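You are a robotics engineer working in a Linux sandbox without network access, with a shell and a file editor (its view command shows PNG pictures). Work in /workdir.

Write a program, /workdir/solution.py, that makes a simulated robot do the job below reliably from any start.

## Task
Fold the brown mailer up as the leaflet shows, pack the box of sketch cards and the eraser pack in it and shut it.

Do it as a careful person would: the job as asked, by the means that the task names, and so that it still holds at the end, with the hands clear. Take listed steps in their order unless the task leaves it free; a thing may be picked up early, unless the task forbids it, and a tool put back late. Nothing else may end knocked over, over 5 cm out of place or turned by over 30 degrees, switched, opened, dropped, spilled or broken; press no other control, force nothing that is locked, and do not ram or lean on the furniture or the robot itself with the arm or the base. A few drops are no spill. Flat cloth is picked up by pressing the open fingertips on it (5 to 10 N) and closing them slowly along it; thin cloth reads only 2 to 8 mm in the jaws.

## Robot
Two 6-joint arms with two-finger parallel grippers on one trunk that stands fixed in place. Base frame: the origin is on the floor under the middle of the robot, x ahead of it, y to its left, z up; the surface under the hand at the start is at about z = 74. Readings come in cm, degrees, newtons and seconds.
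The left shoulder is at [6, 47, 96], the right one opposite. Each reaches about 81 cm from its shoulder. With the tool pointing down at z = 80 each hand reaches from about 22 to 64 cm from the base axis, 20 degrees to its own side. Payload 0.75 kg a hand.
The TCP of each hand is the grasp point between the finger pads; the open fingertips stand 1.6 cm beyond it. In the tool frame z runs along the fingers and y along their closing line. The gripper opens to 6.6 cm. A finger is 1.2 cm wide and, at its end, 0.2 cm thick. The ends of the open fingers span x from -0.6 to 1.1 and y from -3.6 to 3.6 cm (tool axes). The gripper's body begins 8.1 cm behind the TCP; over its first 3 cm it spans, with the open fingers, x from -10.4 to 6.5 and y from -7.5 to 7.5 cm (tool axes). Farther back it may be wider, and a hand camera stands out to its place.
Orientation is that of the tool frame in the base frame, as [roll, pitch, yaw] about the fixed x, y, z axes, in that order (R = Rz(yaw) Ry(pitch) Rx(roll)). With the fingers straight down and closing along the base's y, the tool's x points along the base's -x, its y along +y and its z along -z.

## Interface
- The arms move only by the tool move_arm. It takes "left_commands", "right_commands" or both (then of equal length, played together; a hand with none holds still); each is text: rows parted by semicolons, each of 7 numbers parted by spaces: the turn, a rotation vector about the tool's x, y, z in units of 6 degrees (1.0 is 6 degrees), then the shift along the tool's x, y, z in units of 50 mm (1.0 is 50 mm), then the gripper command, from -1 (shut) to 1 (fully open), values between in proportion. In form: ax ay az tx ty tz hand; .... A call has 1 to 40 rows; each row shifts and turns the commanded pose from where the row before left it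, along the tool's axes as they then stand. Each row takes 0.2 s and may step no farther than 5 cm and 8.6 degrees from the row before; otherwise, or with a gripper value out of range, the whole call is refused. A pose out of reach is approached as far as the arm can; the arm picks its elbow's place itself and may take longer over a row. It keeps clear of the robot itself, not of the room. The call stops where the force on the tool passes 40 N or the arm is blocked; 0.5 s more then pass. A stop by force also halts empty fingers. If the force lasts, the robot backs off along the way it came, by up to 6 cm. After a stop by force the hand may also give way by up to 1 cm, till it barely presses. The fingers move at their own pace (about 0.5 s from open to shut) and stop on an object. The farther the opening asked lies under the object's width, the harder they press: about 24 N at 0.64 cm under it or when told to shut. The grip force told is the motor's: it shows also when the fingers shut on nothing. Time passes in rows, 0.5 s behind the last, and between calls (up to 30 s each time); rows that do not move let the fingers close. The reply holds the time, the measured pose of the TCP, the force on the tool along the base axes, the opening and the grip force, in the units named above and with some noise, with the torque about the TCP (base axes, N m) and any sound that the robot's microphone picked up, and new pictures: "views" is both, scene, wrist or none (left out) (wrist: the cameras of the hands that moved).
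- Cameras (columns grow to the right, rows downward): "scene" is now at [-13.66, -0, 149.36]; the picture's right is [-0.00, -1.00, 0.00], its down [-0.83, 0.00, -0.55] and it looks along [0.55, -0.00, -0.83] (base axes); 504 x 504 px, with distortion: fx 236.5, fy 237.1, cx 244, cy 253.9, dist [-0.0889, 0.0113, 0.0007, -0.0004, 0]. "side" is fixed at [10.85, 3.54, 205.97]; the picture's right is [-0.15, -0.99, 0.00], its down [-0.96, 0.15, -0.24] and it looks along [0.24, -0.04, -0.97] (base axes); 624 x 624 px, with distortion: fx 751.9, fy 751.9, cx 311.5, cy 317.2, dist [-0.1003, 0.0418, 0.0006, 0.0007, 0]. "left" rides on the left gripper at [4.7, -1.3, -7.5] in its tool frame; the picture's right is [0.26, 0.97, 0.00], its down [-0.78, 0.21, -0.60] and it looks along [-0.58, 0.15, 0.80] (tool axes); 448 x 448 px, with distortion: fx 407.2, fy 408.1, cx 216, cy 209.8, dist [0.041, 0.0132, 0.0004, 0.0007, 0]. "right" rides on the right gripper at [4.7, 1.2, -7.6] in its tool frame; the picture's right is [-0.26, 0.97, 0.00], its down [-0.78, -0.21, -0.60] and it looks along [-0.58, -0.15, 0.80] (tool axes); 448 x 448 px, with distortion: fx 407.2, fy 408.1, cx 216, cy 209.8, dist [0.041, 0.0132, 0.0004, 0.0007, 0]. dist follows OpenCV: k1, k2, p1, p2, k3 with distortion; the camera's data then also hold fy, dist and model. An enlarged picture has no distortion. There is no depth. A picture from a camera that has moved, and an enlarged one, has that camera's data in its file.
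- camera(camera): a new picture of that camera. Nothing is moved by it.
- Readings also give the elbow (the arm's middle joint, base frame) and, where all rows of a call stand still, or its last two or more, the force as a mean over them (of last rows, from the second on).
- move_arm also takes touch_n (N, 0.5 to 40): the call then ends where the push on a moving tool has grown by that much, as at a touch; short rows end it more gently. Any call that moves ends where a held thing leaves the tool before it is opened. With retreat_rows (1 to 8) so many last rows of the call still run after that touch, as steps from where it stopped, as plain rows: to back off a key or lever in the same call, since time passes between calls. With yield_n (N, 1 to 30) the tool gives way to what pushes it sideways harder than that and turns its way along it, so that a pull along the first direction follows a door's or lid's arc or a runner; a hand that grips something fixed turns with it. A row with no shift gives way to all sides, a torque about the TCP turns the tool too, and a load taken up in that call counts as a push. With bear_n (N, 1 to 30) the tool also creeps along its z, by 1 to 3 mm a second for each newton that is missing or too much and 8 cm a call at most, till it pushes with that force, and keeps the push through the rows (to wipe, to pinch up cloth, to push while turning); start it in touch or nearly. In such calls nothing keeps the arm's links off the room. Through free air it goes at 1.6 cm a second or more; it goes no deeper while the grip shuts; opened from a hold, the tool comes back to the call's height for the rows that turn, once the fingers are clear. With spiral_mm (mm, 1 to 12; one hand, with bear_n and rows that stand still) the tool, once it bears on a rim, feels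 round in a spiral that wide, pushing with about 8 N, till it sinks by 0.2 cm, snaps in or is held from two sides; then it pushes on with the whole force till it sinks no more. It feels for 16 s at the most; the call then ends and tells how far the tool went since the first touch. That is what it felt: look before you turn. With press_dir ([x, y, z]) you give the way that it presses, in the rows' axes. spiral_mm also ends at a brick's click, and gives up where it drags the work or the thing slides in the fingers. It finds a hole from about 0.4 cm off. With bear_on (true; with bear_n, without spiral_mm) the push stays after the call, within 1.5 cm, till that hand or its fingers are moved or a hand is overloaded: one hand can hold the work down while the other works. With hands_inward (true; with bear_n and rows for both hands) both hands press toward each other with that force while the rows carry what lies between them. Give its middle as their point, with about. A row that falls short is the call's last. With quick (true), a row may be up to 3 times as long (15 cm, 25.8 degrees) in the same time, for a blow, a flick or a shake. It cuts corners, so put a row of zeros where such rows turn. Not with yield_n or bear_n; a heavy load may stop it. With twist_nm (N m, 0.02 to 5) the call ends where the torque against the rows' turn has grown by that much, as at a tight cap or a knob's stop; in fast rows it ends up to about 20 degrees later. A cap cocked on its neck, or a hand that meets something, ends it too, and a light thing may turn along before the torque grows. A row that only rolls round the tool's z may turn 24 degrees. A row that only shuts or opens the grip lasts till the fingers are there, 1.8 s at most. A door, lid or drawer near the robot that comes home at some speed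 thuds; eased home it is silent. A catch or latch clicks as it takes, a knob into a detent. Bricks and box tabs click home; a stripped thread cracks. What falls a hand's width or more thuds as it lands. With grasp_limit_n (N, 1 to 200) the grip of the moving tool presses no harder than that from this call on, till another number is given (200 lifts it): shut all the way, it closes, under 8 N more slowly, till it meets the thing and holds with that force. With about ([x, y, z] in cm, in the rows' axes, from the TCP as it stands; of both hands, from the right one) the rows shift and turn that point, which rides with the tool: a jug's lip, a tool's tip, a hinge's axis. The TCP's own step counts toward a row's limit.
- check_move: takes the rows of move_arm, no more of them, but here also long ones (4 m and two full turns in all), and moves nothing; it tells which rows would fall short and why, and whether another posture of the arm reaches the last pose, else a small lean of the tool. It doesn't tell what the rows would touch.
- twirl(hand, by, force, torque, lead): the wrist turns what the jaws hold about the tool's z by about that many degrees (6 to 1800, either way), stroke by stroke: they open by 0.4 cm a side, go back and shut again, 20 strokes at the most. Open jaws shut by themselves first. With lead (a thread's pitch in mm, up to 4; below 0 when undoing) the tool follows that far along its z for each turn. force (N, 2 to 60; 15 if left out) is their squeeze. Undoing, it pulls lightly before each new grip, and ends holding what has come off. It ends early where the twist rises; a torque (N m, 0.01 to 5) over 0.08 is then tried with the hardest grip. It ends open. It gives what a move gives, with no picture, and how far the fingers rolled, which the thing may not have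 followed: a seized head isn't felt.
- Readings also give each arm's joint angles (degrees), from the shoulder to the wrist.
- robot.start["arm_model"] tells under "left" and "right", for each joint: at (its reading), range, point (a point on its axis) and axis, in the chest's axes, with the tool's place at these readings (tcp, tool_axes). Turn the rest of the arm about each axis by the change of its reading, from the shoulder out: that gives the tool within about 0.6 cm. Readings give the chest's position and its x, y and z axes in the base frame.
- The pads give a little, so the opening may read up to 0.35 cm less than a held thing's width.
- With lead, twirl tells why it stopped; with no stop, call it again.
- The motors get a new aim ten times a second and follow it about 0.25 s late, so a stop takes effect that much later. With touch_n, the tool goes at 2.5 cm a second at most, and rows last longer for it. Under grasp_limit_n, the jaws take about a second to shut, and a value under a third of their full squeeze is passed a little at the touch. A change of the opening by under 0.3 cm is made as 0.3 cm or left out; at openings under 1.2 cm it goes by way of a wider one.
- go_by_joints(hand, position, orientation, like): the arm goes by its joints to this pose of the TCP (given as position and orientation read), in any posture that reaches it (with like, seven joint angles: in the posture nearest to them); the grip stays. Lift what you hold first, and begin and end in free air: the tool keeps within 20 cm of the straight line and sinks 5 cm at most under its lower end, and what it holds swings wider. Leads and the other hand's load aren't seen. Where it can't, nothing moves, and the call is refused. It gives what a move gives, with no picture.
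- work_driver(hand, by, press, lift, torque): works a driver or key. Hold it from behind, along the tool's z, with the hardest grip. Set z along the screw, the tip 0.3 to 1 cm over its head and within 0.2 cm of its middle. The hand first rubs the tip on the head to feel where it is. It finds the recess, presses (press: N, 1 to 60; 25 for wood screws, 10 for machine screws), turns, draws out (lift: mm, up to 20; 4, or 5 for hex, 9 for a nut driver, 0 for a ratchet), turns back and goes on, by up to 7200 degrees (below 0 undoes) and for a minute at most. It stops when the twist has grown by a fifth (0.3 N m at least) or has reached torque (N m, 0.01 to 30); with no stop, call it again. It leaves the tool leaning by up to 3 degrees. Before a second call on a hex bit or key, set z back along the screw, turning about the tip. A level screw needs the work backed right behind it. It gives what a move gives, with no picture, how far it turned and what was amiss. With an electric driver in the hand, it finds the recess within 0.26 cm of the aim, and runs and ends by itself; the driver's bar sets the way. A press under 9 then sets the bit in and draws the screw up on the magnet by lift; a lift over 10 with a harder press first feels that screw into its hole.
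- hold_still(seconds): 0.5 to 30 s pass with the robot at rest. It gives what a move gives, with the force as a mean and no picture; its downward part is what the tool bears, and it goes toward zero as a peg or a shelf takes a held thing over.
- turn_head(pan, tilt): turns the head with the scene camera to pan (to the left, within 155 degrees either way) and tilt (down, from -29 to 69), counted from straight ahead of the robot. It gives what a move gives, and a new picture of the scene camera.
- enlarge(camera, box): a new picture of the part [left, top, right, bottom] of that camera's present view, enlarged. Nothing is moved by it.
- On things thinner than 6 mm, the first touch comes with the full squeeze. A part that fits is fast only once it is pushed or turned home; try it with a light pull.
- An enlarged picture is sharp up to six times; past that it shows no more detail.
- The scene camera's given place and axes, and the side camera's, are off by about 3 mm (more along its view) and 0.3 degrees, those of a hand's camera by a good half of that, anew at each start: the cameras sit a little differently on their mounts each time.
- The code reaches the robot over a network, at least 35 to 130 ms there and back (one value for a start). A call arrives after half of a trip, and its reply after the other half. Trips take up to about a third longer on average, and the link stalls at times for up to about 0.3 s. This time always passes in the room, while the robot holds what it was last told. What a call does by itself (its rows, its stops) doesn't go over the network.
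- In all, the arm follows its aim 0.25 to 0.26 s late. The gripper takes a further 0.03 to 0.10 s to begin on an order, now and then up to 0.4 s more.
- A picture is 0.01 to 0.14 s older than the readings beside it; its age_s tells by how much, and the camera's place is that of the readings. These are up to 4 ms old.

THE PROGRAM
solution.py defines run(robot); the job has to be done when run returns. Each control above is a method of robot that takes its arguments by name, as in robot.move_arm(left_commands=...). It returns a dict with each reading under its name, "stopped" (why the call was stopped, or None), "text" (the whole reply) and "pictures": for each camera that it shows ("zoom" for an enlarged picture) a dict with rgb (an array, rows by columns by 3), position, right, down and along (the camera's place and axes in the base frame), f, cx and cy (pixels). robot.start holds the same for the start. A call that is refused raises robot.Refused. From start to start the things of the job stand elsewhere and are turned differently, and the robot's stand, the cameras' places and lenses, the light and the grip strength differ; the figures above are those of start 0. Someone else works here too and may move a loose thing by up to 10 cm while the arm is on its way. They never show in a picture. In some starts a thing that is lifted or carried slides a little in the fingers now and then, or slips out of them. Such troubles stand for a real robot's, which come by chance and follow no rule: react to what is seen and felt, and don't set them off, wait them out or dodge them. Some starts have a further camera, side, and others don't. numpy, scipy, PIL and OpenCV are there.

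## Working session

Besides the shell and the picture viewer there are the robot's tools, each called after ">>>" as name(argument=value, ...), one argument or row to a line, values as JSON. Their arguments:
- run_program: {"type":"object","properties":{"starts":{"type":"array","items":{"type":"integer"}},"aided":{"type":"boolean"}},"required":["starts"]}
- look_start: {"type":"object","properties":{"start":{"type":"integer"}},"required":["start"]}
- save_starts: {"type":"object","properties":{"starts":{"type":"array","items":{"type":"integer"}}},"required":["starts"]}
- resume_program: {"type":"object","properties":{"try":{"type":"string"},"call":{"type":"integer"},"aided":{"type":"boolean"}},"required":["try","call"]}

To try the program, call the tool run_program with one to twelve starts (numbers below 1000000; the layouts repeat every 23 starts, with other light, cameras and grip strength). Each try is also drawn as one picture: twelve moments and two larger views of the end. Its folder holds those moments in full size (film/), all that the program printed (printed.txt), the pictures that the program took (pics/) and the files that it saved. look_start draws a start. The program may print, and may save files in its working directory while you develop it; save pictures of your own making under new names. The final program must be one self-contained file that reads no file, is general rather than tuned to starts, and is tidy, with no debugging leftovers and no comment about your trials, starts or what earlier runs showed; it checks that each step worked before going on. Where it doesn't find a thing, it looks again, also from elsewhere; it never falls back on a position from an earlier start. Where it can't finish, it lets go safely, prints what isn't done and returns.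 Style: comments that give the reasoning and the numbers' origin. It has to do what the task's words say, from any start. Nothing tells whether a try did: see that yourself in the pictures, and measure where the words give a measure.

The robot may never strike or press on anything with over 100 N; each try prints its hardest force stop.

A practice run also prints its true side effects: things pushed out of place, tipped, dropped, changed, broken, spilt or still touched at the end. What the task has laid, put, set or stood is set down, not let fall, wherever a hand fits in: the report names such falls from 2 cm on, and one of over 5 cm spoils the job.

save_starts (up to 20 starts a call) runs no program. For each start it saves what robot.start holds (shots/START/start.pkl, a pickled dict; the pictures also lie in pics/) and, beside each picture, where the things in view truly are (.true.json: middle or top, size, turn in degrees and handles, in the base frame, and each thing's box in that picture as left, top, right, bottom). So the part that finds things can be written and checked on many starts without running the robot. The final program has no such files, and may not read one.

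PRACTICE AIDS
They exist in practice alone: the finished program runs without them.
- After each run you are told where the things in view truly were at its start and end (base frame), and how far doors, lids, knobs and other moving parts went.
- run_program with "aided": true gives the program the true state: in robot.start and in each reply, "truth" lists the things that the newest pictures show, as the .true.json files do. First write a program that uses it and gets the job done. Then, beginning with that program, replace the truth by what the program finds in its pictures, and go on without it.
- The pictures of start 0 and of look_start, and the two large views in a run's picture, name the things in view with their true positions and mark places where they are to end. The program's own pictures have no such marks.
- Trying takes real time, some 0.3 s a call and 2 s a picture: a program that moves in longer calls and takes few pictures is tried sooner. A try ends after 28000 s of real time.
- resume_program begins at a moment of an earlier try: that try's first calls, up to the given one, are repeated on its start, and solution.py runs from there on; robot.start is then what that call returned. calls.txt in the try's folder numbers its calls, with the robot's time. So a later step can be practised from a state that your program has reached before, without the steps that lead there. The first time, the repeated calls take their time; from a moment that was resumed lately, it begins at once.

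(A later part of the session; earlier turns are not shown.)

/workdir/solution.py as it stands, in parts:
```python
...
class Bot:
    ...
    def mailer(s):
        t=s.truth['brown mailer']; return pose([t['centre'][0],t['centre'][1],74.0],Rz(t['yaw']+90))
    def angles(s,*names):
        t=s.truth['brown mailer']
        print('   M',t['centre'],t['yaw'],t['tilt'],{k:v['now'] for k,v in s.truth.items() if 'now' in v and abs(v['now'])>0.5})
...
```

```bash
mkdir -p /workdir/src; cd /workdir; cat > src/a_geom.py <<'EOF'
import cv2
import numpy as np
from scipy.optimize import least_squares
from scipy.spatial.transform import Rotation

LEFT, RIGHT = 1, -1                     # a side is the sign of y (or v) on it
SIDES = (LEFT, RIGHT)
NAME = {LEFT: "left", RIGHT: "right"}
X, Y, Z = np.eye(3)


class Trouble(Exception):
    """A step did not work; the text says what is not done."""


# ---------------------------------------------------------------------------
# Geometry (cm and degrees; poses are 4 x 4 matrices)
# ---------------------------------------------------------------------------

def sin(a):
    return np.sin(np.radians(a))


def cos(a):
    return np.cos(np.radians(a))


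def norm(v):
    return float(np.linalg.norm(v))


def unit(v):
    return np.asarray(v, float) / norm(v)


def turn(axis, degrees):
    return cv2.Rodrigues(unit(axis) * np.radians(degrees))[0]


def turn_vector(R):
    """The rotation vector of R, in degrees."""
    return np.degrees(Rotation.from_matrix(R).as_rotvec())


def pose(p, R=np.eye(3)):
    T = np.eye(4)
    T[:3, :3], T[:3, 3] = R, p
    return T


def inv(T):
    return pose(-T[:3, :3].T @ T[:3, 3], T[:3, :3].T)


def apply(T, points):
    return np.asarray(points, float) @ T[:3, :3].T + T[:3, 3]


def about(point, R):
    """The motion that turns by R about a point."""
    return pose(point - R @ np.asarray(point, float), R)


def nudge(x, centre=np.zeros(3)):
    """A shift x[:3] with a turn by the rotation vector x[3:6] about centre."""
    R = cv2.Rodrigues(np.radians(np.asarray(x[3:6], float)))[0]
    return pose(x[:3] + centre - R @ centre, R)


def flat_pose(x, y, z, yaw):
    return pose([x, y, z], turn(Z, yaw))


def yaw_of(T):
    return float(np.degrees(np.arctan2(T[1, 0], T[0, 0])))


def between(A, B, f):
    R = cv2.Rodrigues(np.radians(turn_vector(A[:3, :3].T @ B[:3, :3])) * f)[0]
    return pose(A[:3, 3] + (B[:3, 3] - A[:3, 3]) * f, A[:3, :3] @ R)


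EOF
cat > src/b_model.py <<'EOF'
# ---------------------------------------------------------------------------
# The mailer. Its frame lies on the table under the middle of the floor:
# u from the front wall to the lid, v to the left, w up. The outline was
# measured in an enlarged picture of the flat blank, to about 0.3 mm.
# ---------------------------------------------------------------------------

CARD = 0.25             # thickness of the board
HALF_U = 5.9            # middle of the floor to the front and back creases
HALF_V = 9.3            # middle of the floor to the side creases
WALL = 5.3              # height of the walls
EAR_V = 9.0             # the ears' creases
LID = 11.45             # lid, from its hinge to the crease of the tuck flap
WING_V = 8.27           # the lid wings' creases


class Panel:
    def __init__(self, parent, hinge, axis, outline):
        self.parent = parent
        self.hinge = np.array([*hinge, CARD / 2])
        self.axis = np.array(axis, float)       # positive angles fold the panel in
        self.outline = np.array(outline, float)


def make_panels():
    """Panels by name, each after its parent; those of one side as (name, side)."""
    def both_v(half):
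        return half + [(u, -v) for u, v in half[::-1]]

    def both_u(half):
        return half + [(-u, v) for u, v in half[::-1]]

    panels = {
        "floor": Panel(None, (0, 0), Z, both_v([(-HALF_U, HALF_V), (HALF_U, HALF_V)])),
        "front": Panel("floor", (-HALF_U, 0), Y, both_v(
            [(-5.9, 9.0), (-11.2, 9.0), (-11.2, 1.1), (-10.65, 0.95), (-10.25, 0.55), (-10.1, 0.01)])),
        "back": Panel("floor", (HALF_U, 0), -Y, both_v([(5.9, 9.0), (11.2, 9.0)])),
        "lid": Panel("back", (11.2, 0), -Y, both_v([(11.2, 8.27), (22.65, 8.27)])),
        "tuck": Panel("lid", (22.65, 0), -Y, both_v(
            [(22.65, 7.73), (25.14, 7.73), (25.95, 7.56), (26.67, 7.1), (27.15, 6.4), (27.33, 5.52)])),
    }
    ear = [(6.2, 9.0), (6.2, 14.02), (6.57, 14.42), (9.4, 14.42), (10.8, 11.97), (11.0, 9.0)]
    for s in SIDES:
        for name, parent, crease, outline in (
                ("outer", "floor", HALF_V, both_u([(5.9, 9.3), (6.06, 9.9), (6.06, 14.65)])),
                ("rim", ("outer", s), 14.65, both_u([(5.62, 14.65), (5.62, 15.3)])),
                ("inner", ("rim", s), 15.3, both_u(
                    [(5.62, 15.3), (5.33, 20.35), (4.3, 20.35), (4.05, 20.66), (2.15, 20.66), (1.9, 20.35)])),
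                ("front ear", "front", EAR_V, [(-u, v) for u, v in ear]),
                ("back ear", "back", EAR_V, ear),
                ("wing", "lid", WING_V,
                 [(11.45, 8.27), (11.58, 8.9), (11.97, 9.62), (12.64, 10.36), (13.7, 11.18), (14.9, 11.9),
                  (16.3, 12.56), (20.43, 12.56), (22.0, 8.27)])):
            panels[name, s] = Panel(parent, (0, s * crease), s * X, np.array(outline) * [1, s])
    return panels


PANELS = make_panels()
SLOTS = [np.array([(1.87, 8.43), (4.3, 8.43), (4.3, 8.89), (1.87, 8.89)]) * [a, b]
         for a in (1, -1) for b in (1, -1)]


def panel_frames(angles):
    """For each panel, the motion from where it lies in the flat blank to where it is folded."""
    frames = {}
    for name, panel in PANELS.items():
        frames[name] = np.eye(4) if panel.parent is None else \
            frames[panel.parent] @ about(panel.hinge, turn(panel.axis, angles.get(name, 0.0)))
    return frames


def lift(outline, w):
    return np.c_[outline, np.full(len(outline), w)]


EOF
cat > src/c_arm.py <<'EOF'
# ---------------------------------------------------------------------------
# The arms
# ---------------------------------------------------------------------------

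TIP = pose([0.0, 0.0, 1.6])     # the middle of the fingertips, in the tool frame
OPEN = 6.6
DOWN = np.diag([-1.0, 1.0, -1.0])
# Friction leaves each joint so many degrees behind its aim (measured in free air).
JOINT_LAG = np.array([0.25, 0.56, 0.46, 0.12, 0.09, 0.3])
JOINT_SAG = np.array([0.0, -0.14, 0.0, 0.0, -0.1, 0.0])


def aim(side, out=0.0, back=0.0, spin=0.0):
    """A hand's orientation, mirrored for the right hand.

    From fingers down and closing along v, the hand spins about the vertical
    (at -90 the fingers close along u and the hand camera looks inward). Then
    the wrist leans back (to +u) and out (to the hand's own side).
    """
    return turn(X, -side * out) @ turn(Y, back) @ turn(Z, side * spin) @ DOWN


class Hand:
    """One arm. Its poses are those of the fingertips' middle, where they truly are."""

    def __init__(self, side, start):
        self.side, self.name = side, NAME[side]
        model = start["arm_model"][self.name]
        chest = pose(start["chest position"], np.array(start["chest axes"]).T)
        self.real = [k for k, axis in enumerate(model["axis"]) if norm(axis) > 0.5]
        self.at = np.array(model["at"])[self.real]
        self.limits = np.array(model["range"])[self.real]
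        self.points = apply(chest, model["point"])[self.real]
        self.axes = np.array([unit(model["axis"][k]) for k in self.real]) @ chest[:3, :3].T
        tool = Rotation.from_matrix(np.array(model["tool_axes"]).T).as_matrix()
        self.home = chest @ pose(model["tcp"], tool) @ TIP
        self.offsets = np.zeros(6)      # true joint angles minus their readings
        self.mount = np.eye(4)          # the hand camera's true pose in the frame of its given one
        self.opening = start[self.name + "_opening"]
        self.read(start)
        self.adopt()

    def forward(self, q, jacobian=False):
        T, axes, points = np.eye(4), [], []
        for axis, point, angle in zip(self.axes, self.points, q - self.at):
            axes.append(T[:3, :3] @ axis)
            points.append(apply(T, point))
            T = T @ about(point, turn(axis, angle))
        T = T @ self.home
        if not jacobian:
            return T
        return T, np.vstack([np.cross(axes, T[:3, 3] - np.array(points)).T, np.array(axes).T])

    def inverse(self, goal, q):
        """The joint angles near q that reach goal, or come closest (damped Newton steps)."""
        weight = np.array([1, 1, 1, 20, 20, 20])        # a radian counts as the hand's length
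        for _ in range(60):
            T, J = self.forward(q, True)
            miss = weight * np.r_[goal[:3, 3] - T[:3, 3], np.radians(turn_vector(goal[:3, :3] @ T[:3, :3].T))]
            if norm(miss) < 1e-3:
                break
            J = J * weight[:, None]
            step = np.linalg.solve(J.T @ J + (0.02 + norm(miss)) * np.eye(6), J.T @ miss)
            q = q + np.degrees(step) * min(1.0, 0.3 / np.abs(step).max())
        return q

    def read(self, reply):
        R = Rotation.from_euler("xyz", reply[self.name + "_orientation"], degrees=True).as_matrix()
        self.reading = pose(reply[self.name + "_position"], R) @ TIP
        # The pose is given more finely than the joint angles.
        self.q_read = self.inverse(self.reading, np.array(reply[self.name + "_joint angles"])[self.real])
        self.width = reply[self.name + "_opening"]
        self.force = np.array(reply[self.name + "_force"])

    def adopt(self):
        """Take the present pose for the commanded one, as the robot does after a stop."""
        self.sent, self.q_goal, self.way = self.reading, self.q_read, np.zeros(6)

    @property
    def now(self):
        return self.forward(self.q_read + self.offsets)

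    @property
    def goal(self):
        return self.forward(self.q_goal + self.offsets)

    @property
    def lag(self):
        """From where the fingertips are to where they are meant to be."""
        return self.goal[:3, 3] - self.now[:3, 3]

    def row(self, goal, opening):
        """The row that takes the fingertips to goal, each joint aimed ahead by its friction."""
        q = self.inverse(goal, self.q_goal + self.offsets) - self.offsets
        self.way = np.clip(self.way + (q - self.q_goal) / 0.1, -1, 1)
        sent = self.forward(q + JOINT_SAG + JOINT_LAG * self.way)
        step = TIP @ inv(self.sent) @ sent @ inv(TIP)
        self.sent, self.q_goal, self.opening = sent, q, opening
        numbers = [*turn_vector(step[:3, :3]) / 6, *step[:3, 3] / 5, np.clip(2 * opening / OPEN - 1, -1, 1)]
        return " ".join("%.5f" % n for n in numbers)


def finger(T, opening, way):
    """The hand's pose that puts one finger, the one on the side of the direction way, at T."""
    return T @ pose([0, -np.sign(T[:3, 1] @ way) * opening / 2, 0])


class Arms:
    def __init__(self, robot):
        self.robot = robot
        self.hands = {s: Hand(s, robot.start) for s in SIDES}
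        self.heard = ""

    def __getitem__(self, side):
        return self.hands[side]

    def move(self, paths, grip=None, speed=3.5, rest=0, **options):
        """Move the hands through their waypoints together, by up to speed cm a row.

        paths gives each moving side a pose or a list of them. grip gives sides
        the opening that they have from the first row on.
        """
        paths = {s: [self[s].goal] + (p if isinstance(p, list) else [p]) for s, p in paths.items()}
        for s in grip or {}:
            paths.setdefault(s, [self[s].goal] * 2)
        legs = max(len(p) for p in paths.values()) - 1
        poses = {s: [] for s in paths}
        for k in range(legs):
            ends = {s: (p[min(k, len(p) - 1)], p[min(k + 1, len(p) - 1)]) for s, p in paths.items()}
            count = max(max(norm(B[:3, 3] - A[:3, 3]) / speed,
                            norm(turn_vector(A[:3, :3].T @ B[:3, :3])) / min(7.0, 8 * speed))
                        for A, B in ends.values())
            count = max(1, int(np.ceil(count - 1e-6)))
            for s, (A, B) in ends.items():
                poses[s] += [between(A, B, (i + 1) / count) for i in range(count)]
        poses = {s: p + p[-1:] * rest for s, p in poses.items()}
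        total = max(len(p) for p in poses.values())
        for first in range(0, total, 40):
            commands = {NAME[s] + "_commands": "; ".join(
                self[s].row(T, (grip or {}).get(s, self[s].opening)) for T in p[first:first + 40])
                for s, p in poses.items()}
            reply = self.robot.move_arm(**commands, **options)
            self.take(reply, list(poses))
        return reply

    def take(self, reply, moved):
        for hand in self.hands.values():
            hand.read(reply)
        cut = [s for s in moved if reply["stopped"] or any(k.startswith(NAME[s] + " hand") for k in reply)]
        for s in cut:
            self[s].adopt()
        if cut:
            raise Trouble("a move was cut short: %s" % (reply["stopped"] or [v for k, v in reply.items() if " hand" in k]))


EOF
cat > src/d_vision.py <<'EOF'
# ---------------------------------------------------------------------------
# Pictures
# ---------------------------------------------------------------------------

class View:
    """A picture with its lens and the camera's given pose."""

    def __init__(self, picture):
        self.rgb = np.asarray(picture["rgb"])
        self.size = self.rgb.shape[0]
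        self.f = np.array([picture["f"], picture.get("fy", picture["f"])], float)
        self.centre = np.array([picture["cx"], picture["cy"]], float)
        self.dist = picture.get("dist")
        axes = np.array([picture["right"], picture["down"], picture["along"]], float).T
        self.given = pose(picture["position"], Rotation.from_matrix(axes).as_matrix())
        self.pose = self.given
        smooth = cv2.GaussianBlur(self.rgb.astype(np.float32), (0, 0), 1.0)
        total = smooth.sum(2) + 12
        self.bright = total / 3
        self.warm = (smooth[..., 0] - smooth[..., 1]) / total      # brown card high, green table low

    def pixels(self, Q):
        """Where points in the camera's frame show."""
        p = Q[..., :2] / np.maximum(Q[..., 2:], 0.5)
        if self.dist is not None:
            k1, k2, p1, p2, k3 = self.dist
            x, y = p[..., 0], p[..., 1]
            r = np.minimum(x * x + y * y, 2.5)
            gain = 1 + r * (k1 + r * (k2 + r * k3))
            p = np.stack([x * gain + 2 * p1 * x * y + p2 * (r + 2 * x * x),
                          y * gain + 2 * p2 * x * y + p1 * (r + 2 * y * y)], -1)
        return p * self.f + self.centre

    def project(self, points):
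        return self.pixels(apply(inv(self.pose), points))


def sample(image, px):
    px = px.astype(np.float32)
    return cv2.remap(image, px[..., 0], px[..., 1], cv2.INTER_LINEAR,
                     borderMode=cv2.BORDER_CONSTANT, borderValue=(np.nan,) * 4)


def blank_rim():
    """Points along the flat blank's cut edges, with their outward normals."""
    scale, shift = 20, np.array([14, 22])
    mask = np.zeros((45 * scale, 45 * scale), np.uint8)
    outlines = [p.outline for p in PANELS.values()] + SLOTS
    for k, outline in enumerate(outlines):
        cv2.fillPoly(mask, [np.round((outline + shift) * scale * 16).astype(np.int32)], int(k < len(PANELS)), shift=4)

    def card(points):
        cell = np.round((points + shift) * scale).astype(int)
        return mask[cell[:, 1], cell[:, 0]] > 0

    points, normals = [], []
    for outline in outlines:
        for a, b in zip(outline, np.roll(outline, -1, 0)):
            count = int(norm(b - a) / 0.35)
            if count < 2:
                continue
            along = a + (b - a) * ((np.arange(count) + 0.5) / count)[:, None]
            for n in unit([b[1] - a[1], a[0] - b[0]]) * np.array([[1], [-1]]):
                cut = card(along - 0.15 * n) & ~card(along + 0.15 * n) & ~card(along + 0.3 * n)
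                points += list(along[cut])
                normals += [n] * int(cut.sum())
    return lift(np.array(points), CARD), lift(np.array(normals), 0)


RIM_POINTS, RIM_NORMALS = blank_rim()


def warmth_levels(view):
    """The warmth of the table and of the card, as the two clusters of the well lit pixels."""
    values = view.warm[view.bright > 0.5 * np.percentile(view.bright, 70)][::7]
    low, high = np.percentile(values, [3, 97])
    for _ in range(8):
        middle = (low + high) / 2
        low, high = np.median(values[values <= middle]), np.median(values[values > middle])
    return float(low), float(high)


def match_rim(view, C, reach, levels):
    """Seek the blank's edges within reach pixels of where the pose C (blank in camera) shows them.

    Returns the points on the blank, where they are seen, and the edge's normal there.
    """
    low, high = levels
    P = RIM_POINTS.copy()
    P[((inv(C)[:3, 3] - P) * RIM_NORMALS).sum(1) > 0, 2] = 0       # a cut face that shows ends at the table
    Q = apply(C, P)
    px = view.pixels(Q)
    along = view.pixels(apply(C, P + 0.05 * np.cross(Z, RIM_NORMALS))) - px
    n = along[:, ::-1] * [1, -1] / (np.linalg.norm(along, axis=1)[:, None] + 1e-9)
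    n *= np.sign((n * (view.pixels(apply(C, P + 0.05 * RIM_NORMALS)) - px)).sum(1))[:, None]
    shown = (Q[:, 2] > 3) & (px > 3).all(1) & (px < view.size - 3).all(1)
    P, px, n = P[shown], px[shown], n[shown]
    if not len(P):
        return P, px, n
    steps = np.arange(-reach - 2, reach + 2.1, 0.5)
    line = px[:, None] + steps[None, :, None] * n[:, None]
    warm, bright = sample(view.warm, line), sample(view.bright, line)
    middle, dark = (low + high) / 2, 0.3 * np.percentile(view.bright, 70)
    edge = (warm[:, :-8] > middle) & (warm[:, 8:] < middle) & (warm[:, :-8] - warm[:, 8:] > 0.35 * (high - low)) \
        & (np.minimum(bright[:, :-8], bright[:, 8:]) > dark)
    slope = np.nan_to_num(warm[:, 2:-6] - warm[:, 6:-2]) * edge
    peak = (slope > 0.8 * slope.max(1, keepdims=True)) \
        & (np.abs(np.arange(slope.shape[1]) - slope.argmax(1)[:, None]) < 5)
    offset = (slope * peak * steps[4:-4]).sum(1) / ((slope * peak).sum(1) + 1e-9)
    found = slope.max(1) > 0
    return P[found], (px + offset[:, None] * n)[found], n[found]


def fit_blank(view, C, slide=0):
    """The flat blank's pose in the camera's frame, from the guess C, and the edge points that fit.

    With slide, the guess may be so many pixels off.
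    """
    levels = low, high = warmth_levels(view)
    if slide:
        seen = np.clip((view.warm - (low + high) / 2) / (high - low) * 3, -1, 1) \
            * (view.bright > 0.4 * np.percentile(view.bright, 70))
        drawn = np.full((view.size + 2 * slide,) * 2, -1, np.float32)
        for panel in PANELS.values():
            Q = apply(C, lift(panel.outline, CARD))
            if Q[:, 2].min() > 2:
                cv2.fillPoly(drawn, [np.round(np.clip(view.pixels(Q), -5e3, 5e3) + slide).astype(np.int32)], 1)
        score = cv2.matchTemplate(drawn, seen.astype(np.float32), cv2.TM_CCORR)
        dy, dx = np.degrees((np.array(np.unravel_index(score.argmax(), score.shape)) - slide) / view.f[0])
        C = nudge([0, 0, 0, dy, -dx, 0]) @ C
    for reach in (25, 18, 12, 8, 5, 4, 3) if slide else (8, 5, 4, 3):
        P, px, n = match_rim(view, C, reach, levels)
        if len(P) < 30:
            return C, (P[:0], px[:0], n[:0])
        Q = apply(C, P)
        fit = least_squares(lambda x: ((view.pixels(apply(nudge(x, Q.mean(0)), Q)) - px) * n).sum(1), np.zeros(6),
                            loss="cauchy", f_scale=max(0.5, reach / 5), x_scale=[1, 1, 1, 3, 3, 3], max_nfev=20)
        C = nudge(fit.x, Q.mean(0)) @ C
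    good = np.abs(fit.fun) < 1.5
    return C, (P[good], px[good], n[good])


def from_above(view, image, z, x_range, y_range, scale):
    """An image of the view as the plane at height z looks from above (rows: x, columns: y)."""
    x, y = np.meshgrid(np.arange(*x_range, 1 / scale), np.arange(*y_range, 1 / scale), indexing="ij")
    return sample(image, view.project(np.stack([x, y, np.full_like(x, z)], -1)))


def seek_blank(view, table):
    """The flat blank's rough pose: its outline is tried at every place and turn."""
    scale, x_range, y_range, half = 2, (-10, 90), (-62, 62), 30
    low, high = warmth_levels(view)
    seen = np.clip((view.warm - (low + high) / 2) / (high - low) * 3, -1, 1) \
        * (view.bright > 0.4 * np.percentile(view.bright, 70))
    seen = np.nan_to_num(from_above(view, seen.astype(np.float32), table, x_range, y_range, scale))
    best = (-np.inf, None)
    for yaw in range(-90, 91, 3):
        drawn = np.zeros((2 * half * scale + 1,) * 2, np.float32)
        for panel in PANELS.values():
            px = (panel.outline @ turn(Z, yaw)[:2, :2].T + half)[:, ::-1] * scale
            cv2.fillPoly(drawn, [np.round(px).astype(np.int32)], 1)
        area = drawn.sum()
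        drawn = 2 * drawn - cv2.dilate(drawn, np.ones((9, 9)))
        score = cv2.matchTemplate(seen, drawn, cv2.TM_CCORR) / area
        row, column = np.unravel_index(score.argmax(), score.shape)
        if score.max() > best[0]:
            best = score.max(), flat_pose(x_range[0] + half + row / scale, y_range[0] + half + column / scale, table, yaw)
    return best[1] if best[0] > 0.6 else None


EOF
cat > src/e_setup.py <<'EOF'
# ---------------------------------------------------------------------------
# Finding the blank and calibrating on it
# ---------------------------------------------------------------------------

TABLE = 74.0


class Setup:
    def __init__(self, robot):
        self.robot = robot
        self.arms = Arms(robot)
        self.M = None                   # the mailer's pose
        self.angles = {}                # its creases' angles
        self.head_fix = np.eye(4)       # the scene camera's true pose in the frame of its given one

    def place(self, side, u, v, w, R):
        """A hand pose in the mailer's frame; v counts toward the given side."""
        return self.M @ pose([u, side * v, w], R)

    def parked(self, side):
        return pose([32, side * 27, 100], aim(side, 10, 0, -60))

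    def park(self, *sides):
        self.arms.move({s: self.parked(s) for s in sides or SIDES})

    def zoom(self, point, half):
        """An enlarged scene picture that spans half cm to each side of a point."""
        Q = apply(inv(self.head.given), point)
        x, y = self.head.pixels(Q)
        d = half / Q[2] * self.head.f[0]
        x, y = np.clip([x, y], d, self.head.size - d)
        reply = self.robot.enlarge(camera="scene", box=[int(round(n)) for n in (x - d, y - d, x + d, y + d)])
        view = View(reply["pictures"]["zoom"])
        view.pose = view.given @ self.head_fix
        return view

    def hand_view(self, side, reply=None):
        hand = self.arms[side]
        reply = reply or self.robot.camera(camera=hand.name)
        view = View(reply["pictures"][hand.name])
        view.q, view.on_hand = hand.q_read, inv(hand.reading) @ view.given
        view.pose = hand.now @ view.on_hand @ hand.mount
        return view

    def begin(self):
        self.arms.move({s: pose(np.maximum(self.arms[s].now[:3, 3], [-99, -99, 100]), self.arms[s].now[:3, :3])
                        for s in SIDES}, grip={s: OPEN for s in SIDES})
        self.park()
        self.head = View(self.robot.turn_head(pan=0, tilt=54)["pictures"]["scene"])

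    def find_blank(self):
        rough = seek_blank(self.zoom([42, 0, TABLE], 42), TABLE)
        if rough is None:
            raise Trouble("the flat mailer was not found")
        view = self.zoom(apply(rough, [7, 0, 0]), 25)
        C, edges = fit_blank(view, inv(view.pose) @ rough, slide=15)
        P, px, n = edges
        fit = least_squares(lambda x: ((view.project(apply(flat_pose(x[0], x[1], TABLE, x[2]), P)) - px) * n).sum(1),
                            [rough[0, 3], rough[1, 3], yaw_of(rough)], loss="cauchy")
        self.M = flat_pose(fit.x[0], fit.x[1], TABLE, fit.x[2])
        return view, edges

    def calibrate(self):
        scene, scene_edges = self.find_blank()
        shots = []
        middle = self.M[:3, 3]
        for s in SIDES:
            for u, v, height, out, back, spin in ((2, 9, 21, 8, -5, 25), (4, 6, 15, 32, -12, -25), (1, 5, 22, 5, 0, -55),
                                                  (0, 6, 12, 15, -22, -95), (-2, 8, 17, 20, 8, -140), (2, 9, 14, 5, 20, -100)):
                R = aim(s, out, back, spin)
                look = R @ [-0.58, 0, 0.8]
                target = middle + [u, s * v, 0]
                target[1] = s * max(s * target[1], 3)
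                tip = target + look * (height + 8) / look[2] - R @ [4.7, 0, -9.1]
                tip[0] = np.clip(tip[0], 26, 44)
                tip[1] = s * np.clip(s * tip[1], 0, 20)
                view = self.hand_view(s, self.arms.move({s: pose(tip, R)}, rest=1, views="wrist"))
                C, edges = fit_blank(view, inv(view.pose) @ self.M, slide=70)
                if len(edges[0]) > 80:
                    shots.append((s, view, edges))
            self.park(s)
        self.shots = shots

        def misses(x):
            M = flat_pose(*x[:2], TABLE, x[2])
            out = []
            for s, view, (P, px, n) in shots + [(0, scene, scene_edges)]:
                if s:
                    k = 9 if s == LEFT else 21
                    camera = self.arms[s].forward(view.q + x[k:k + 6]) @ view.on_hand @ nudge(x[k + 6:k + 12])
                else:
                    camera = view.given @ nudge(x[3:9])
                out.append(((view.pixels(apply(inv(camera) @ M, P[::2])) - px[::2]) * n[::2]).sum(1) * 0.3)
            spread = np.r_[.3, .3, .6, .3, .3, .3, np.tile([1, .3, .3, 3, 3, 3, .15, .15, .4, .2, .2, .2], 2)]
            return np.concatenate(out + [x[3:] / spread])

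        x = np.r_[self.M[:2, 3], yaw_of(self.M), np.zeros(30)]
        x = least_squares(misses, x, max_nfev=12).x
        fit = least_squares(misses, x, loss="soft_l1", max_nfev=12)
        x = fit.x
        self.M, self.head_fix = flat_pose(*x[:2], TABLE, x[2]), nudge(x[3:9])
        for s, k in ((LEFT, 9), (RIGHT, 21)):
            self.arms[s].offsets, self.arms[s].mount = x[k:k + 6], nudge(x[k + 6:k + 12])
        print('cal', len(shots), x[:3], x[3:9], x[9:21], x[21:], np.median(np.abs(fit.fun)) / .3)


EOF
cat > dev/harness.py <<'EOF'
# ---- development harness
import pickle, glob, os, copy, traceback
np.set_printoptions(precision=2, suppress=True, linewidth=200)
TN={'front wall':'front','back wall':'back','lid':'lid'}
for _s in SIDES:
    for _a,_b in (('outer wall','outer'),('wall top','rim'),('inner wall','inner'),('front ear','front ear'),('back ear','back ear'),('lid wing','wing')): TN[NAME[_s]+' '+_a]=(_b,_s)
def short(n): return n if isinstance(n,str) else ''.join(w[0] for w in n[0].split()).upper()+{'outer':'u','rim':'m','inner':'n','wing':'g'}.get(n[0],'')+'LR'[n[1]<0].lower()
class Tap:
    def __init__(s,robot,n=0):
        s._r=robot; s.start=robot.start; s.Refused=robot.Refused; s.n=n; s.truth={}; s.fresh={}; s.t=0; s.note(robot.start)
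    def note(s,r):
        s.t=r.get('t',s.t)
        for t in r.get('truth') or []:
            n=t['name'].replace('brown mailer ',''); n=TN.get(n,'tuck' if 'tuck' in n else n); s.truth[n]=t; s.fresh[n]=s.n
        if 'text' in r:
            for l in r['text'].split('\n'):
                if l and not l.startswith(('left_','right_','left joints','right joints','t:','chest','head','picture')) and 'enlarged' not in l and 'truth' not in l: LOG('   >>',l[:200])
    def __getattr__(s,name):
        def f(**k):
            s.n+=1; r=getattr(s._r,name)(**k); s.note(r); return r
        return f
_LOGF=[None]
def LOG(*a):
    if _LOGF[0] is None: _LOGF[0]=open('log.txt','w')
    print(*a,file=_LOGF[0],flush=True)
def true_M(job):
    t=job.robot.truth['brown mailer']; return flat_pose(t['centre'][0],t['centre'][1],74.,t['yaw']+90)
def true_angles(job): return {k:v['now'] for k,v in job.robot.truth.items() if 'now' in v}
def T(job,label='',cam='scene',half=20):
    if cam=='scene': job.zoom(apply(job.M,[2,0,3]),half)
    elif cam=='side':
        c=View(job.side_pic); Q=apply(inv(c.given),apply(job.M,[2,0,3])); x,y=c.pixels(Q); d=half/Q[2]*c.f[0]
        job.robot.enlarge(camera='side',box=[int(x-d),int(y-d),int(x+d),int(y+d)])
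    elif cam: job.robot.camera(camera=cam)
    R=job.robot; t=R.truth.get('brown mailer')
    if t: LOG('T#%d'%R.n,label,t['centre'],t['yaw']+90,'tilt',t['tilt'],' '.join('%s=%.0f%s'%(short(k),v['now'],'' if R.fresh[k]==R.n else '?') for k,v in sorted(R.truth.items(),key=lambda kv:str(kv[0])) if 'now' in v and abs(v['now'])>.5))
def S(job,*sides):
    for s in sides:
        h=job.arms[s]; Mi=inv(job.M)
        LOG('  #%d'%job.robot.n,NAME[s][0],'at',(Mi@h.now)[:3,3],'lag',Mi[:3,:3]@h.lag,'F',Mi[:3,:3]@h.force,'o',h.width,'q',h.q_read.astype(int))
def save(job,name):
    r=job.robot; job.robot=job.arms.robot=None
    pickle.dump((to_plain(job.__dict__),r.n,r.truth),open('state_%s.pkl'%name,'wb')); job.robot=job.arms.robot=r
    LOG('saved',name,'call',r.n,'t',r.t)
def to_plain(o):
    if isinstance(o,dict): return {k:to_plain(v) for k,v in o.items()}
    if isinstance(o,(list,tuple)): return type(o)(to_plain(v) for v in o)
    if type(o).__name__ in globals() and hasattr(o,'__dict__'): return {'__cls__':type(o).__name__,'d':to_plain(o.__dict__)}
    return o
def from_plain(o):
    if isinstance(o,dict):
        if '__cls__' in o:
            x=object.__new__(globals()[o['__cls__']]); x.__dict__=from_plain(o['d']); return x
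        return {k:from_plain(v) for k,v in o.items()}
    if isinstance(o,(list,tuple)): return type(o)(from_plain(v) for v in o)
    return o
def load(robot,cls,run,name):
    d,n,truth=pickle.load(open(glob.glob('/workdir/runs/%s*/state_%s.pkl'%(run,name))[0],'rb'))
    job=object.__new__(cls); job.__dict__=from_plain(d); job.robot=job.arms.robot=Tap(robot,n)
    for k,v in truth.items(): job.robot.truth.setdefault(k,v); job.robot.fresh.setdefault(k,0)
    return job
def fresh(robot,cls):
    job=cls(Tap(robot)); job.side_pic=robot.start['pictures'].get('side'); return job
EOF
cat > dev/mk.sh <<'EOF'
#!/bin/bash
# build a development solution.py from src/*, the harness and the experiment on stdin
cd /workdir; cat src/[a-y]_*.py dev/harness.py - > solution.py; python3 -m py_compile solution.py; rm -rf __pycache__
EOF
cat > dev/log.sh <<'EOF'
#!/bin/bash
cd /workdir; n=$(ls runs | tail -1 | cut -c1-3); for d in runs/${1:-$n}_*; do echo "== $d"; cat $d/log.txt 2>/dev/null; done; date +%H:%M
EOF
chmod +x dev/*.sh; dev/mk.sh <<'EOF'
def run(robot):
    j=fresh(robot,Setup); j.begin(); j.calibrate(); T(j); save(j,'cal')
    A=j.arms
    for s in SIDES:
      for out,back,spin,v in ((25,0,-90,6),(10,0,0,23),(30,-15,-60,23)):
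        R=aim(s,out,back,spin)
        A.move({s:j.place(s,0,v,3,R)},grip={s:0})
        for w in (1,.5,.25,0,-.25,-.5):
            A.move({s:j.place(s,0,v,w,R)},speed=.7); S(j,s)
        A.move({s:j.place(s,0,v,3,R)}); S(j,s)
      j.park(s)
EOF
```

```text
(no output)
```

>>> run_program(
  starts=[2],
  aided=true,
)

```text
start 2: the program crashed; ended at 94 s after 68 calls; force stops 1, the hardest at 45 N; side effects: none; picture: runs/007_start2/film.png
truly, at the start (base frame, cm): brown mailer middle [36.1, 1.2, 74.1], turned -97.0 degrees; box of sketch cards middle [46.7, -21.0, 74.9], turned 114.0 degrees; brown mailer inside top [36.5, 1.1, 74.3], turned -97.0 degrees; eraser pack middle [49.8, 29.0, 74.9], turned 160.0 degrees; brown mailer right wall top middle [34.3, -13.7, 74.1], turned to 0.0 degrees (shut 90.0, open 0.0); brown mailer right outer wall middle [34.7, -10.7, 74.1], turned to -0.0 degrees (shut 90.0, open 0.0); brown mailer right inner wall middle [34.0, -16.6, 74.1], turned to 0.0 degrees (shut 90.0, open 0.0); brown mailer right front ear middle [26.3, -9.3, 74.1], turned to -0.0 degrees (shut 90.0, open 0.0); brown mailer right back ear middle [43.1, -11.3, 74.1], turned to 0.0 degrees (shut 90.0, open 0.0); brown mailer left front ear middle [29.1, 13.7, 74.1], turned to -0.0 degrees (shut 90.0, open 0.0); brown mailer left outer wall middle [37.5, 13.1, 74.1], turned to -0.0 degrees (shut 90.0, open 0.0); brown mailer left wall top middle [37.9, 16.1, 74.1], turned to 0.0 degrees (shut 90.0, open 0.0); brown mailer front wall middle [27.6, 2.2, 74.1], turned to 0.0 degrees (shut 90.0, open 0.0); brown mailer left inner wall middle [38.2, 19.0, 74.1], turned to 0.0 degrees (shut 90.0, open 0.0); brown mailer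 back wall middle [44.6, 0.2, 74.1], turned to -0.0 degrees (shut 90.0, open 0.0); brown mailer right lid wing middle [51.9, -10.9, 74.1], turned to 0.0 degrees (shut 90.0, open 0.0)
truly, at the end (base frame, cm): brown mailer middle [36.4, 1.1, 74.2], turned -97.0 degrees; box of sketch cards middle [46.7, -21.0, 74.9], turned 114.0 degrees; brown mailer inside top [36.8, 1.1, 74.3], turned -97.0 degrees; eraser pack middle [49.8, 29.0, 74.9], turned 160.0 degrees; brown mailer right inner wall middle [34.3, -16.7, 74.2], turned to 0.0 degrees (shut 90.0, open 0.0); brown mailer right wall top middle [34.6, -13.8, 74.2], turned to 0.0 degrees (shut 90.0, open 0.0); brown mailer right outer wall middle [35.0, -10.8, 74.2], turned to 0.0 degrees (shut 90.0, open 0.0); brown mailer right front ear middle [26.7, -9.4, 74.2], turned to 0.0 degrees (shut 90.0, open 0.0); brown mailer right back ear middle [43.4, -11.4, 74.2], turned to 0.0 degrees (shut 90.0, open 0.0); brown mailer right lid wing middle [52.2, -11.0, 74.2], turned to 0.0 degrees (shut 90.0, open 0.0); brown mailer front wall middle [28.0, 2.1, 74.2], turned to 0.0 degrees (shut 90.0, open 0.0); brown mailer back wall middle [44.9, 0.1, 74.2], turned to 0.0 degrees (shut 90.0, open 0.0); brown mailer lid middle [53.2, -0.9, 74.2], turned to -0.0 degrees (shut 90.0, open 0.0); brown mailer left inner wall middle [38.5, 18.9, 74.2], turned to 0.0 degrees (shut 90.0, open 0.0); brown mailer left wall top middle [38.2, 16.0, 74.2], turned to 0.0 degrees (shut 90.0, open 0.0); brown mailer left front ear middle [29.4, 13.6, 74.2], turned to 0.0 degrees (shut 90.0, open 0.0)
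truly, parts that move: brown mailer right wall top turns from 90 (shut) to 0 (open) degrees: 0 at the start, 0 to 0 on the way, 0 at the end; brown mailer right outer wall turns from 90 (shut) to 0 (open) degrees: -0 at the start, -0 to -0 on the way, 0 at the end; brown mailer right inner wall turns from 90 (shut) to 0 (open) degrees: 0 at the start, 0 to 0 on the way, 0 at the end; brown mailer right front ear turns from 90 (shut) to 0 (open) degrees: -0 at the start, -0 to -0 on the way, 0 at the end; brown mailer right back ear turns from 90 (shut) to 0 (open) degrees: 0 at the start, 0 to 0 on the way, 0 at the end; brown mailer left front ear turns from 90 (shut) to 0 (open) degrees: -0 at the start, -0 to -0 on the way, 0 at the end; brown mailer left outer wall turns from 90 (shut) to 0 (open) degrees: -0 at the start, -0 to -0 on the way, 0 at the end; brown mailer left wall top turns from 90 (shut) to 0 (open) degrees: 0 at the start, 0 to 0 on the way, 0 at the end
cal 12 [35.4   1.23 -7.26] [-0.24  0.6   0.17 -0.21 -0.12  0.3 ] [ 0.3   0.12  0.06 -0.79  1.37 -1.44 -0.02 -0.03  0.53 -0.06 -0.13 -0.07] [-0.14  0.2  -0.23  0.58  2.71 -3.24  0.01 -0.13  0.41 -0.05  0.15  0.08] 0.3022687458240047
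Traceback (most recent call last):
  File "solution.py", line 659, in run
    A.move({s:j.place(s,0,v,w,R)},speed=.7); S(j,s)
    ~~~~~~^^^^^^^^^^^^^^^^^^^^^^^^^^^^^^^^^
  File "solution.py", line 299, in move
    self.take(reply, list(poses))
    ~~~~~~~~~^^^^^^^^^^^^^^^^^^^^
  File "solution.py", line 309, in take
    raise Trouble("a move was cut short: %s" % (reply["stopped"] or [v for k, v in reply.items() if " hand" in k]))
<run_path>.Trouble: a move was cut short: stopped in row 1 (right hand): the force on the tool passed its limit at 45 N (the readings are from after the stop); the commanded pose is now the measured one
```

```bash
cd /workdir; dev/log.sh | cut -c1-110
```

```text
== runs/007_start2
   >> 1.84 times; it has an f, cx and cy of its own
   >> 3.19 times; it has an f, cx and cy of its own
   >> 3.76 times; it has an f, cx and cy of its own
T#20  [36.1, 1.2, 74.1] -7.0 tilt 0 
saved cal call 20 t 39.5
  #22 l at [0.11 5.87 1.16] lag [-0.11  0.13 -0.16] F [-1.48  1.32  2.5 ] o 0.0 q [ 44  37  98  37  32 -80]
  #23 l at [0.13 5.82 0.67] lag [-0.13  0.18 -0.17] F [-2.52  1.59  1.9 ] o 0.0 q [ 44  38  97  38  31 -81]
  #24 l at [0.14 5.75 0.65] lag [-0.14  0.25 -0.4 ] F [-4.24  3.19  5.4 ] o 0.0 q [ 44  38  97  38  31 -81]
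  #25 l at [0.21 5.66 0.66] lag [-0.21  0.34 -0.66] F [-4.17  4.21  8.4 ] o 0.0 q [ 44  38  97  38  31 -81]
  #26 l at [0.31 5.55 0.66] lag [-0.31  0.45 -0.91] F [-5.47  5.75 12.9 ] o 0.0 q [ 44  38  97  39  31 -82]
  #27 l at [0.43 5.45 0.63] lag [-0.43  0.55 -1.13] F [-5.79  5.91 13.8 ] o 0.0 q [ 44  38  97  39  31 -82]
  #28 l at [0.03 5.88 2.69] lag [-0.03  0.12  0.31] F [ 3.81 -2.24 -2.4 ] o 0.0 q [ 44  35  97  35  34 -77]
  #30 l at [ 0.05 22.7   1.17] lag [-0.05  0.3  -0.17] F [-0.3  -0.84  1.3 ] o 0.0 q [ 30  27 113  17  34  11]
  #31 l at [ 0.   22.7   0.63] lag [-0.    0.3  -0.13] F [ 0.87 -0.49  1.8 ] o 0.0 q [ 30  28 113  18  33  10]
  #32 l at [ 0.02 22.72  0.35] lag [-0.02  0.28 -0.1 ] F [ 0.83 -0.2   2.1 ] o 0.0 q [ 30  28 113  18  33  10]
  #33 l at [-0.06 22.74  0.14] lag [ 0.06  0.26 -0.14] F [ 0.12 -0.19  2.2 ] o 0.0 q [ 30  29 113  18  33  10]
  #34 l at [-0.08 22.75 -0.06] lag [ 0.08  0.25 -0.19] F [-2.62  0.78  5.5 ] o 0.0 q [ 30  29 113  18  32  10]
  #35 l at [-0.07 22.75 -0.07] lag [ 0.07  0.25 -0.43] F [-5.72  2.19 11.2 ] o 0.0 q [ 30  29 113  18  32  10]
  #36 l at [-0.1  22.88  2.87] lag [0.1  0.12 0.13] F [-0.52  0.94 -3.5 ] o 0.0 q [ 30  25 113  16  37  12]
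  #38 l at [ 0.06 22.75  1.16] lag [-0.06  0.25 -0.16] F [-3.3  -0.22  2.4 ] o 0.0 q [  22   25  130   91   22
  #39 l at [ 0.06 22.75  0.65] lag [-0.06  0.25 -0.15] F [-2.62  0.78  2.3 ] o 0.0 q [  22   26  130   93   22
  #40 l at [ 0.11 22.73  0.47] lag [-0.11  0.27 -0.22] F [-4.66  1.73  5.6 ] o 0.0 q [  22   26  129   94   22
  #41 l at [ 0.19 22.71  0.45] lag [-0.19  0.29 -0.45] F [-9.73  5.92 13.9 ] o 0.0 q [  22   26  129   95   22
  #42 l at [ 0.23 22.7   0.44] lag [-0.23  0.3  -0.69] F [-13.77   9.13  20.7 ] o 0.0 q [  22   27  129   95  
  #43 l at [ 0.25 22.7   0.43] lag [-0.25  0.3  -0.93] F [-21.06  13.35  31.3 ] o 0.0 q [  22   27  130   97  
  #44 l at [ 0.18 22.98  3.05] lag [-0.18  0.02 -0.05] F [ 3.06 -1.83 -2.9 ] o 0.0 q [  22   21  130   84   22
  #47 r at [ 0.03 -5.93  1.1 ] lag [-0.03 -0.07 -0.1 ] F [-1.74 -3.75  1.3 ] o 0.0 q [ 50  36 100  31  22 -57]
  #48 r at [ 0.03 -5.93  0.6 ] lag [-0.03 -0.07 -0.1 ] F [-2.24 -3.01  2.5 ] o 0.0 q [ 50  37 100  32  21 -56]
  #49 r at [ 0.05 -5.82  0.54] lag [-0.05 -0.18 -0.29] F [-2.09 -2.58  3.  ] o 0.0 q [ 50  37 100  32  21 -57]
  #50 r at [ 0.11 -5.7   0.53] lag [-0.11 -0.3  -0.53] F [-3.61 -4.09  7.4 ] o 0.0 q [ 50  37 100  33  21 -58]
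  #51 r at [ 0.15 -5.6   0.53] lag [-0.15 -0.4  -0.78] F [-2.28 -5.03 10.5 ] o 0.0 q [ 50  37 100  33  20 -58]
  #52 r at [ 0.2  -5.5   0.51] lag [-0.2  -0.5  -1.01] F [-2.97 -7.54 14.2 ] o 0.0 q [ 50  37 100  34  20 -59]
  #53 r at [-0.23 -6.01  2.71] lag [0.23 0.01 0.29] F [ 3.29  3.44 -1.9 ] o 0.0 q [ 50  34 100  29  24 -53]
  #55 r at [ -0.02 -23.05   1.08] lag [ 0.02  0.05 -0.08] F [ 0.86 -0.39  1.6 ] o 0.0 q [ 39  22 123  14  24  
  #56 r at [  0.   -23.06   0.62] lag [-0.    0.06 -0.12] F [-0.2  -0.03  2.  ] o 0.0 q [ 39  23 123  14  23  
  #57 r at [ -0.01 -23.07   0.28] lag [ 0.01  0.07 -0.03] F [-0.62  0.12  2.2 ] o 0.0 q [ 39  24 123  15  23  
  #58 r at [ -0.05 -23.09   0.07] lag [ 0.05  0.09 -0.07] F [-0.32  0.16  1.7 ] o 0.0 q [ 39  24 123  15  22  
  #59 r at [ -0.05 -23.09  -0.08] lag [ 0.05  0.09 -0.17] F [-2.1  -2.49  6.3 ] o 0.0 q [ 39  24 123  15  22  
  #60 r at [ -0.04 -23.08  -0.08] lag [ 0.04  0.08 -0.42] F [-5.03 -5.58 13.  ] o 0.0 q [ 39  24 123  15  22  
  #61 r at [  0.12 -22.95   2.91] lag [-0.12 -0.05  0.09] F [-1.06 -1.14 -2.3 ] o 0.0 q [ 39  19 123  13  27  
  #63 r at [  0.12 -22.81   1.22] lag [-0.12 -0.19 -0.22] F [-1.84 -1.34  2.8 ] o 0.0 q [  38   20  141  148  
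  #64 r at [  0.18 -22.87   0.69] lag [-0.18 -0.13 -0.19] F [-2.16 -1.28  3.2 ] o 0.0 q [  38   22  141  150  
  #65 r at [  0.22 -22.87   0.44] lag [-0.22 -0.13 -0.19] F [-3.09 -2.61  4.6 ] o 0.0 q [  39   22  141  151  
  #66 r at [  0.25 -22.85   0.42] lag [-0.25 -0.15 -0.42] F [-8.4  -8.43 17.8 ] o 0.0 q [  39   22  141  152  
  #67 r at [  0.24 -22.85   0.41] lag [-0.24 -0.15 -0.66] F [-13.25 -14.69  26.9 ] o 0.0 q [  39   22  141  15
   >> stops so far: 1, the hardest at 45 N
   >> stopped in row 1 (right hand): the force on the tool passed its limit at 45 N (the readings are from aft
03:18
```

```bash
cd /workdir; sed -i 's/^TIP = pose(\[0.0, 0.0, 1.6\])   /TIP = pose([0.25, 0.0, 1.55]) /' src/c_arm.py; sed -i "s/and 'enlarged' not in l/and 'it has an f' not in l and 'stops so far' not in l/" dev/harness.py; sed -i "s/'q',h.q_read.astype(int))/'w%d'%h.q_read[4])/" dev/harness.py; dev/mk.sh <<'EOF'
def run(robot):
    j=fresh(robot,Setup); j.begin(); j.calibrate(); T(j); save(j,'cal')
    A=j.arms
    RL=aim(1,25,0,-90)
    R=aim(-1,3,-12,90)
    F=lambda u,w,v=4: finger(j.place(-1,u,v,w,R),OPEN,-X)
    A.move({1:j.place(1,0,6,3,RL),-1:F(-12,3)})
    A.move({1:j.place(1,0,6,-.4,RL),-1:F(-12,-.1)},speed=.7); S(j,1,-1)
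    for u,w in ((-11.3,0),(-10.9,0),(-10.6,0.0),(-10.6,.3),(-10.6,.6),(-10.6,1),(-10.4,1.5),(-10,2)):
        A.move({-1:F(u,w)},speed=.2); S(j,-1); T(j)
    save(j,'up')
    for u,w in ((-8,3),(-6.3,3.5),(-10,3.5),(-4.5,3.5),(-9,3.5),(-3,2.5),(-8,3.5)):
        A.move({-1:F(u,w)},speed=.5); S(j,-1); T(j)
    robot.hold_still(seconds=20); T(j)
EOF
```

```text
(no output)
```

>>> run_program(
  starts=[2],
  aided=true,
)

```text
start 2: the program crashed; ended at 45 s after 21 calls; force stops 0; side effects: none; picture: runs/008_start2/film.png
truly, at the start (base frame, cm): brown mailer middle [36.1, 1.2, 74.1], turned -97.0 degrees; box of sketch cards middle [46.7, -21.0, 74.9], turned 114.0 degrees; brown mailer inside top [36.5, 1.1, 74.3], turned -97.0 degrees; eraser pack middle [49.8, 29.0, 74.9], turned 160.0 degrees; brown mailer right wall top middle [34.3, -13.7, 74.1], turned to 0.0 degrees (shut 90.0, open 0.0); brown mailer right outer wall middle [34.7, -10.7, 74.1], turned to -0.0 degrees (shut 90.0, open 0.0); brown mailer right inner wall middle [34.0, -16.6, 74.1], turned to 0.0 degrees (shut 90.0, open 0.0); brown mailer right front ear middle [26.3, -9.3, 74.1], turned to -0.0 degrees (shut 90.0, open 0.0); brown mailer right back ear middle [43.1, -11.3, 74.1], turned to 0.0 degrees (shut 90.0, open 0.0); brown mailer left front ear middle [29.1, 13.7, 74.1], turned to -0.0 degrees (shut 90.0, open 0.0); brown mailer left outer wall middle [37.5, 13.1, 74.1], turned to -0.0 degrees (shut 90.0, open 0.0); brown mailer left wall top middle [37.9, 16.1, 74.1], turned to 0.0 degrees (shut 90.0, open 0.0); brown mailer front wall middle [27.6, 2.2, 74.1], turned to 0.0 degrees (shut 90.0, open 0.0); brown mailer left inner wall middle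 [38.2, 19.0, 74.1], turned to 0.0 degrees (shut 90.0, open 0.0); brown mailer back wall middle [44.6, 0.2, 74.1], turned to -0.0 degrees (shut 90.0, open 0.0); brown mailer right lid wing middle [51.9, -10.9, 74.1], turned to 0.0 degrees (shut 90.0, open 0.0)
truly, at the end (base frame, cm): brown mailer middle [36.1, 1.2, 74.1], turned -97.0 degrees; box of sketch cards middle [46.7, -21.0, 74.9], turned 114.0 degrees; brown mailer inside top [36.5, 1.1, 74.3], turned -97.0 degrees; eraser pack middle [49.8, 29.0, 74.9], turned 160.0 degrees; brown mailer left outer wall middle [37.5, 13.1, 74.1], turned to -0.0 degrees (shut 90.0, open 0.0); brown mailer front wall middle [27.6, 2.2, 74.1], turned to 0.0 degrees (shut 90.0, open 0.0); brown mailer right front ear middle [26.3, -9.3, 74.1], turned to -0.0 degrees (shut 90.0, open 0.0); brown mailer left wall top middle [37.9, 16.1, 74.1], turned to 0.0 degrees (shut 90.0, open 0.0); brown mailer left front ear middle [29.1, 13.7, 74.1], turned to -0.0 degrees (shut 90.0, open 0.0); brown mailer left back ear middle [45.8, 11.7, 74.1], turned to 0.0 degrees (shut 90.0, open 0.0); brown mailer back wall middle [44.6, 0.2, 74.1], turned to -0.0 degrees (shut 90.0, open 0.0); brown mailer left inner wall middle [38.2, 19.0, 74.1], turned to 0.0 degrees (shut 90.0, open 0.0); brown mailer right outer wall middle [34.7, -10.7, 74.1], turned to -0.0 degrees (shut 90.0, open 0.0); brown mailer right wall top middle [34.3, -13.7, 74.1], turned to 0.0 degrees (shut 90.0, open 0.0); brown mailer right inner wall middle [34.0, -16.6, 74.1], turned to 0.0 degrees (shut 90.0, open 0.0); brown mailer left lid wing middle [54.3, 9.2, 74.1], turned to 0.0 degrees (shut 90.0, open 0.0)
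truly, parts that move: brown mailer right wall top turns from 90 (shut) to 0 (open) degrees: 0 at the start, 0 to 0 on the way, 0 at the end; brown mailer right outer wall turns from 90 (shut) to 0 (open) degrees: -0 at the start, -0 to -0 on the way, -0 at the end; brown mailer right inner wall turns from 90 (shut) to 0 (open) degrees: 0 at the start, 0 to 0 on the way, 0 at the end; brown mailer right front ear turns from 90 (shut) to 0 (open) degrees: -0 at the start, -0 to -0 on the way, -0 at the end; brown mailer right back ear turns from 90 (shut) to 0 (open) degrees: 0 at the start, 0 to 0 on the way, 0 at the end; brown mailer left front ear turns from 90 (shut) to 0 (open) degrees: -0 at the start, -0 to -0 on the way, -0 at the end; brown mailer left outer wall turns from 90 (shut) to 0 (open) degrees: -0 at the start, -0 to -0 on the way, -0 at the end; brown mailer left wall top turns from 90 (shut) to 0 (open) degrees: 0 at the start, 0 to 0 on the way, 0 at the end
cal 12 [35.34  1.21 -7.23] [-0.22  0.65  0.13 -0.21 -0.12  0.28] [ 0.37  0.02  0.16 -0.79  1.34 -1.36 -0.05 -0.04  0.55 -0.02 -0.08 -0.04] [-0.13  0.24 -0.22  0.6   2.72 -3.26 -0.01 -0.14  0.38 -0.09  0.18  0.11] 0.2750786166539717
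Traceback (most recent call last):
  File "solution.py", line 657, in run
    A.move({1:j.place(1,0,6,3,RL),-1:F(-12,3)})
    ~~~~~~^^^^^^^^^^^^^^^^^^^^^^^^^^^^^^^^^^^^^
  File "solution.py", line 299, in move
    self.take(reply, list(poses))
    ~~~~~~~~~^^^^^^^^^^^^^^^^^^^^
  File "solution.py", line 309, in take
    raise Trouble("a move was cut short: %s" % (reply["stopped"] or [v for k, v in reply.items() if " hand" in k]))
<run_path>.Trouble: a move was cut short: ['row 23 (row 23: joint 6 at its end (1 is at the shoulder); short by 0.9 cm and 4.0 degrees)']
```

```bash
cd /workdir; dev/log.sh | cut -c1-150
```

```text
== runs/008_start2
T#20  [36.1, 1.2, 74.1] -7.0 tilt 0 
saved cal call 20 t 39.1
   >> right hand out of reach, approached as far as the arm can: row 23 (row 23: joint 6 at its end (1 is at the shoulder); short by 0.9 cm and 4.0 de
03:19
```

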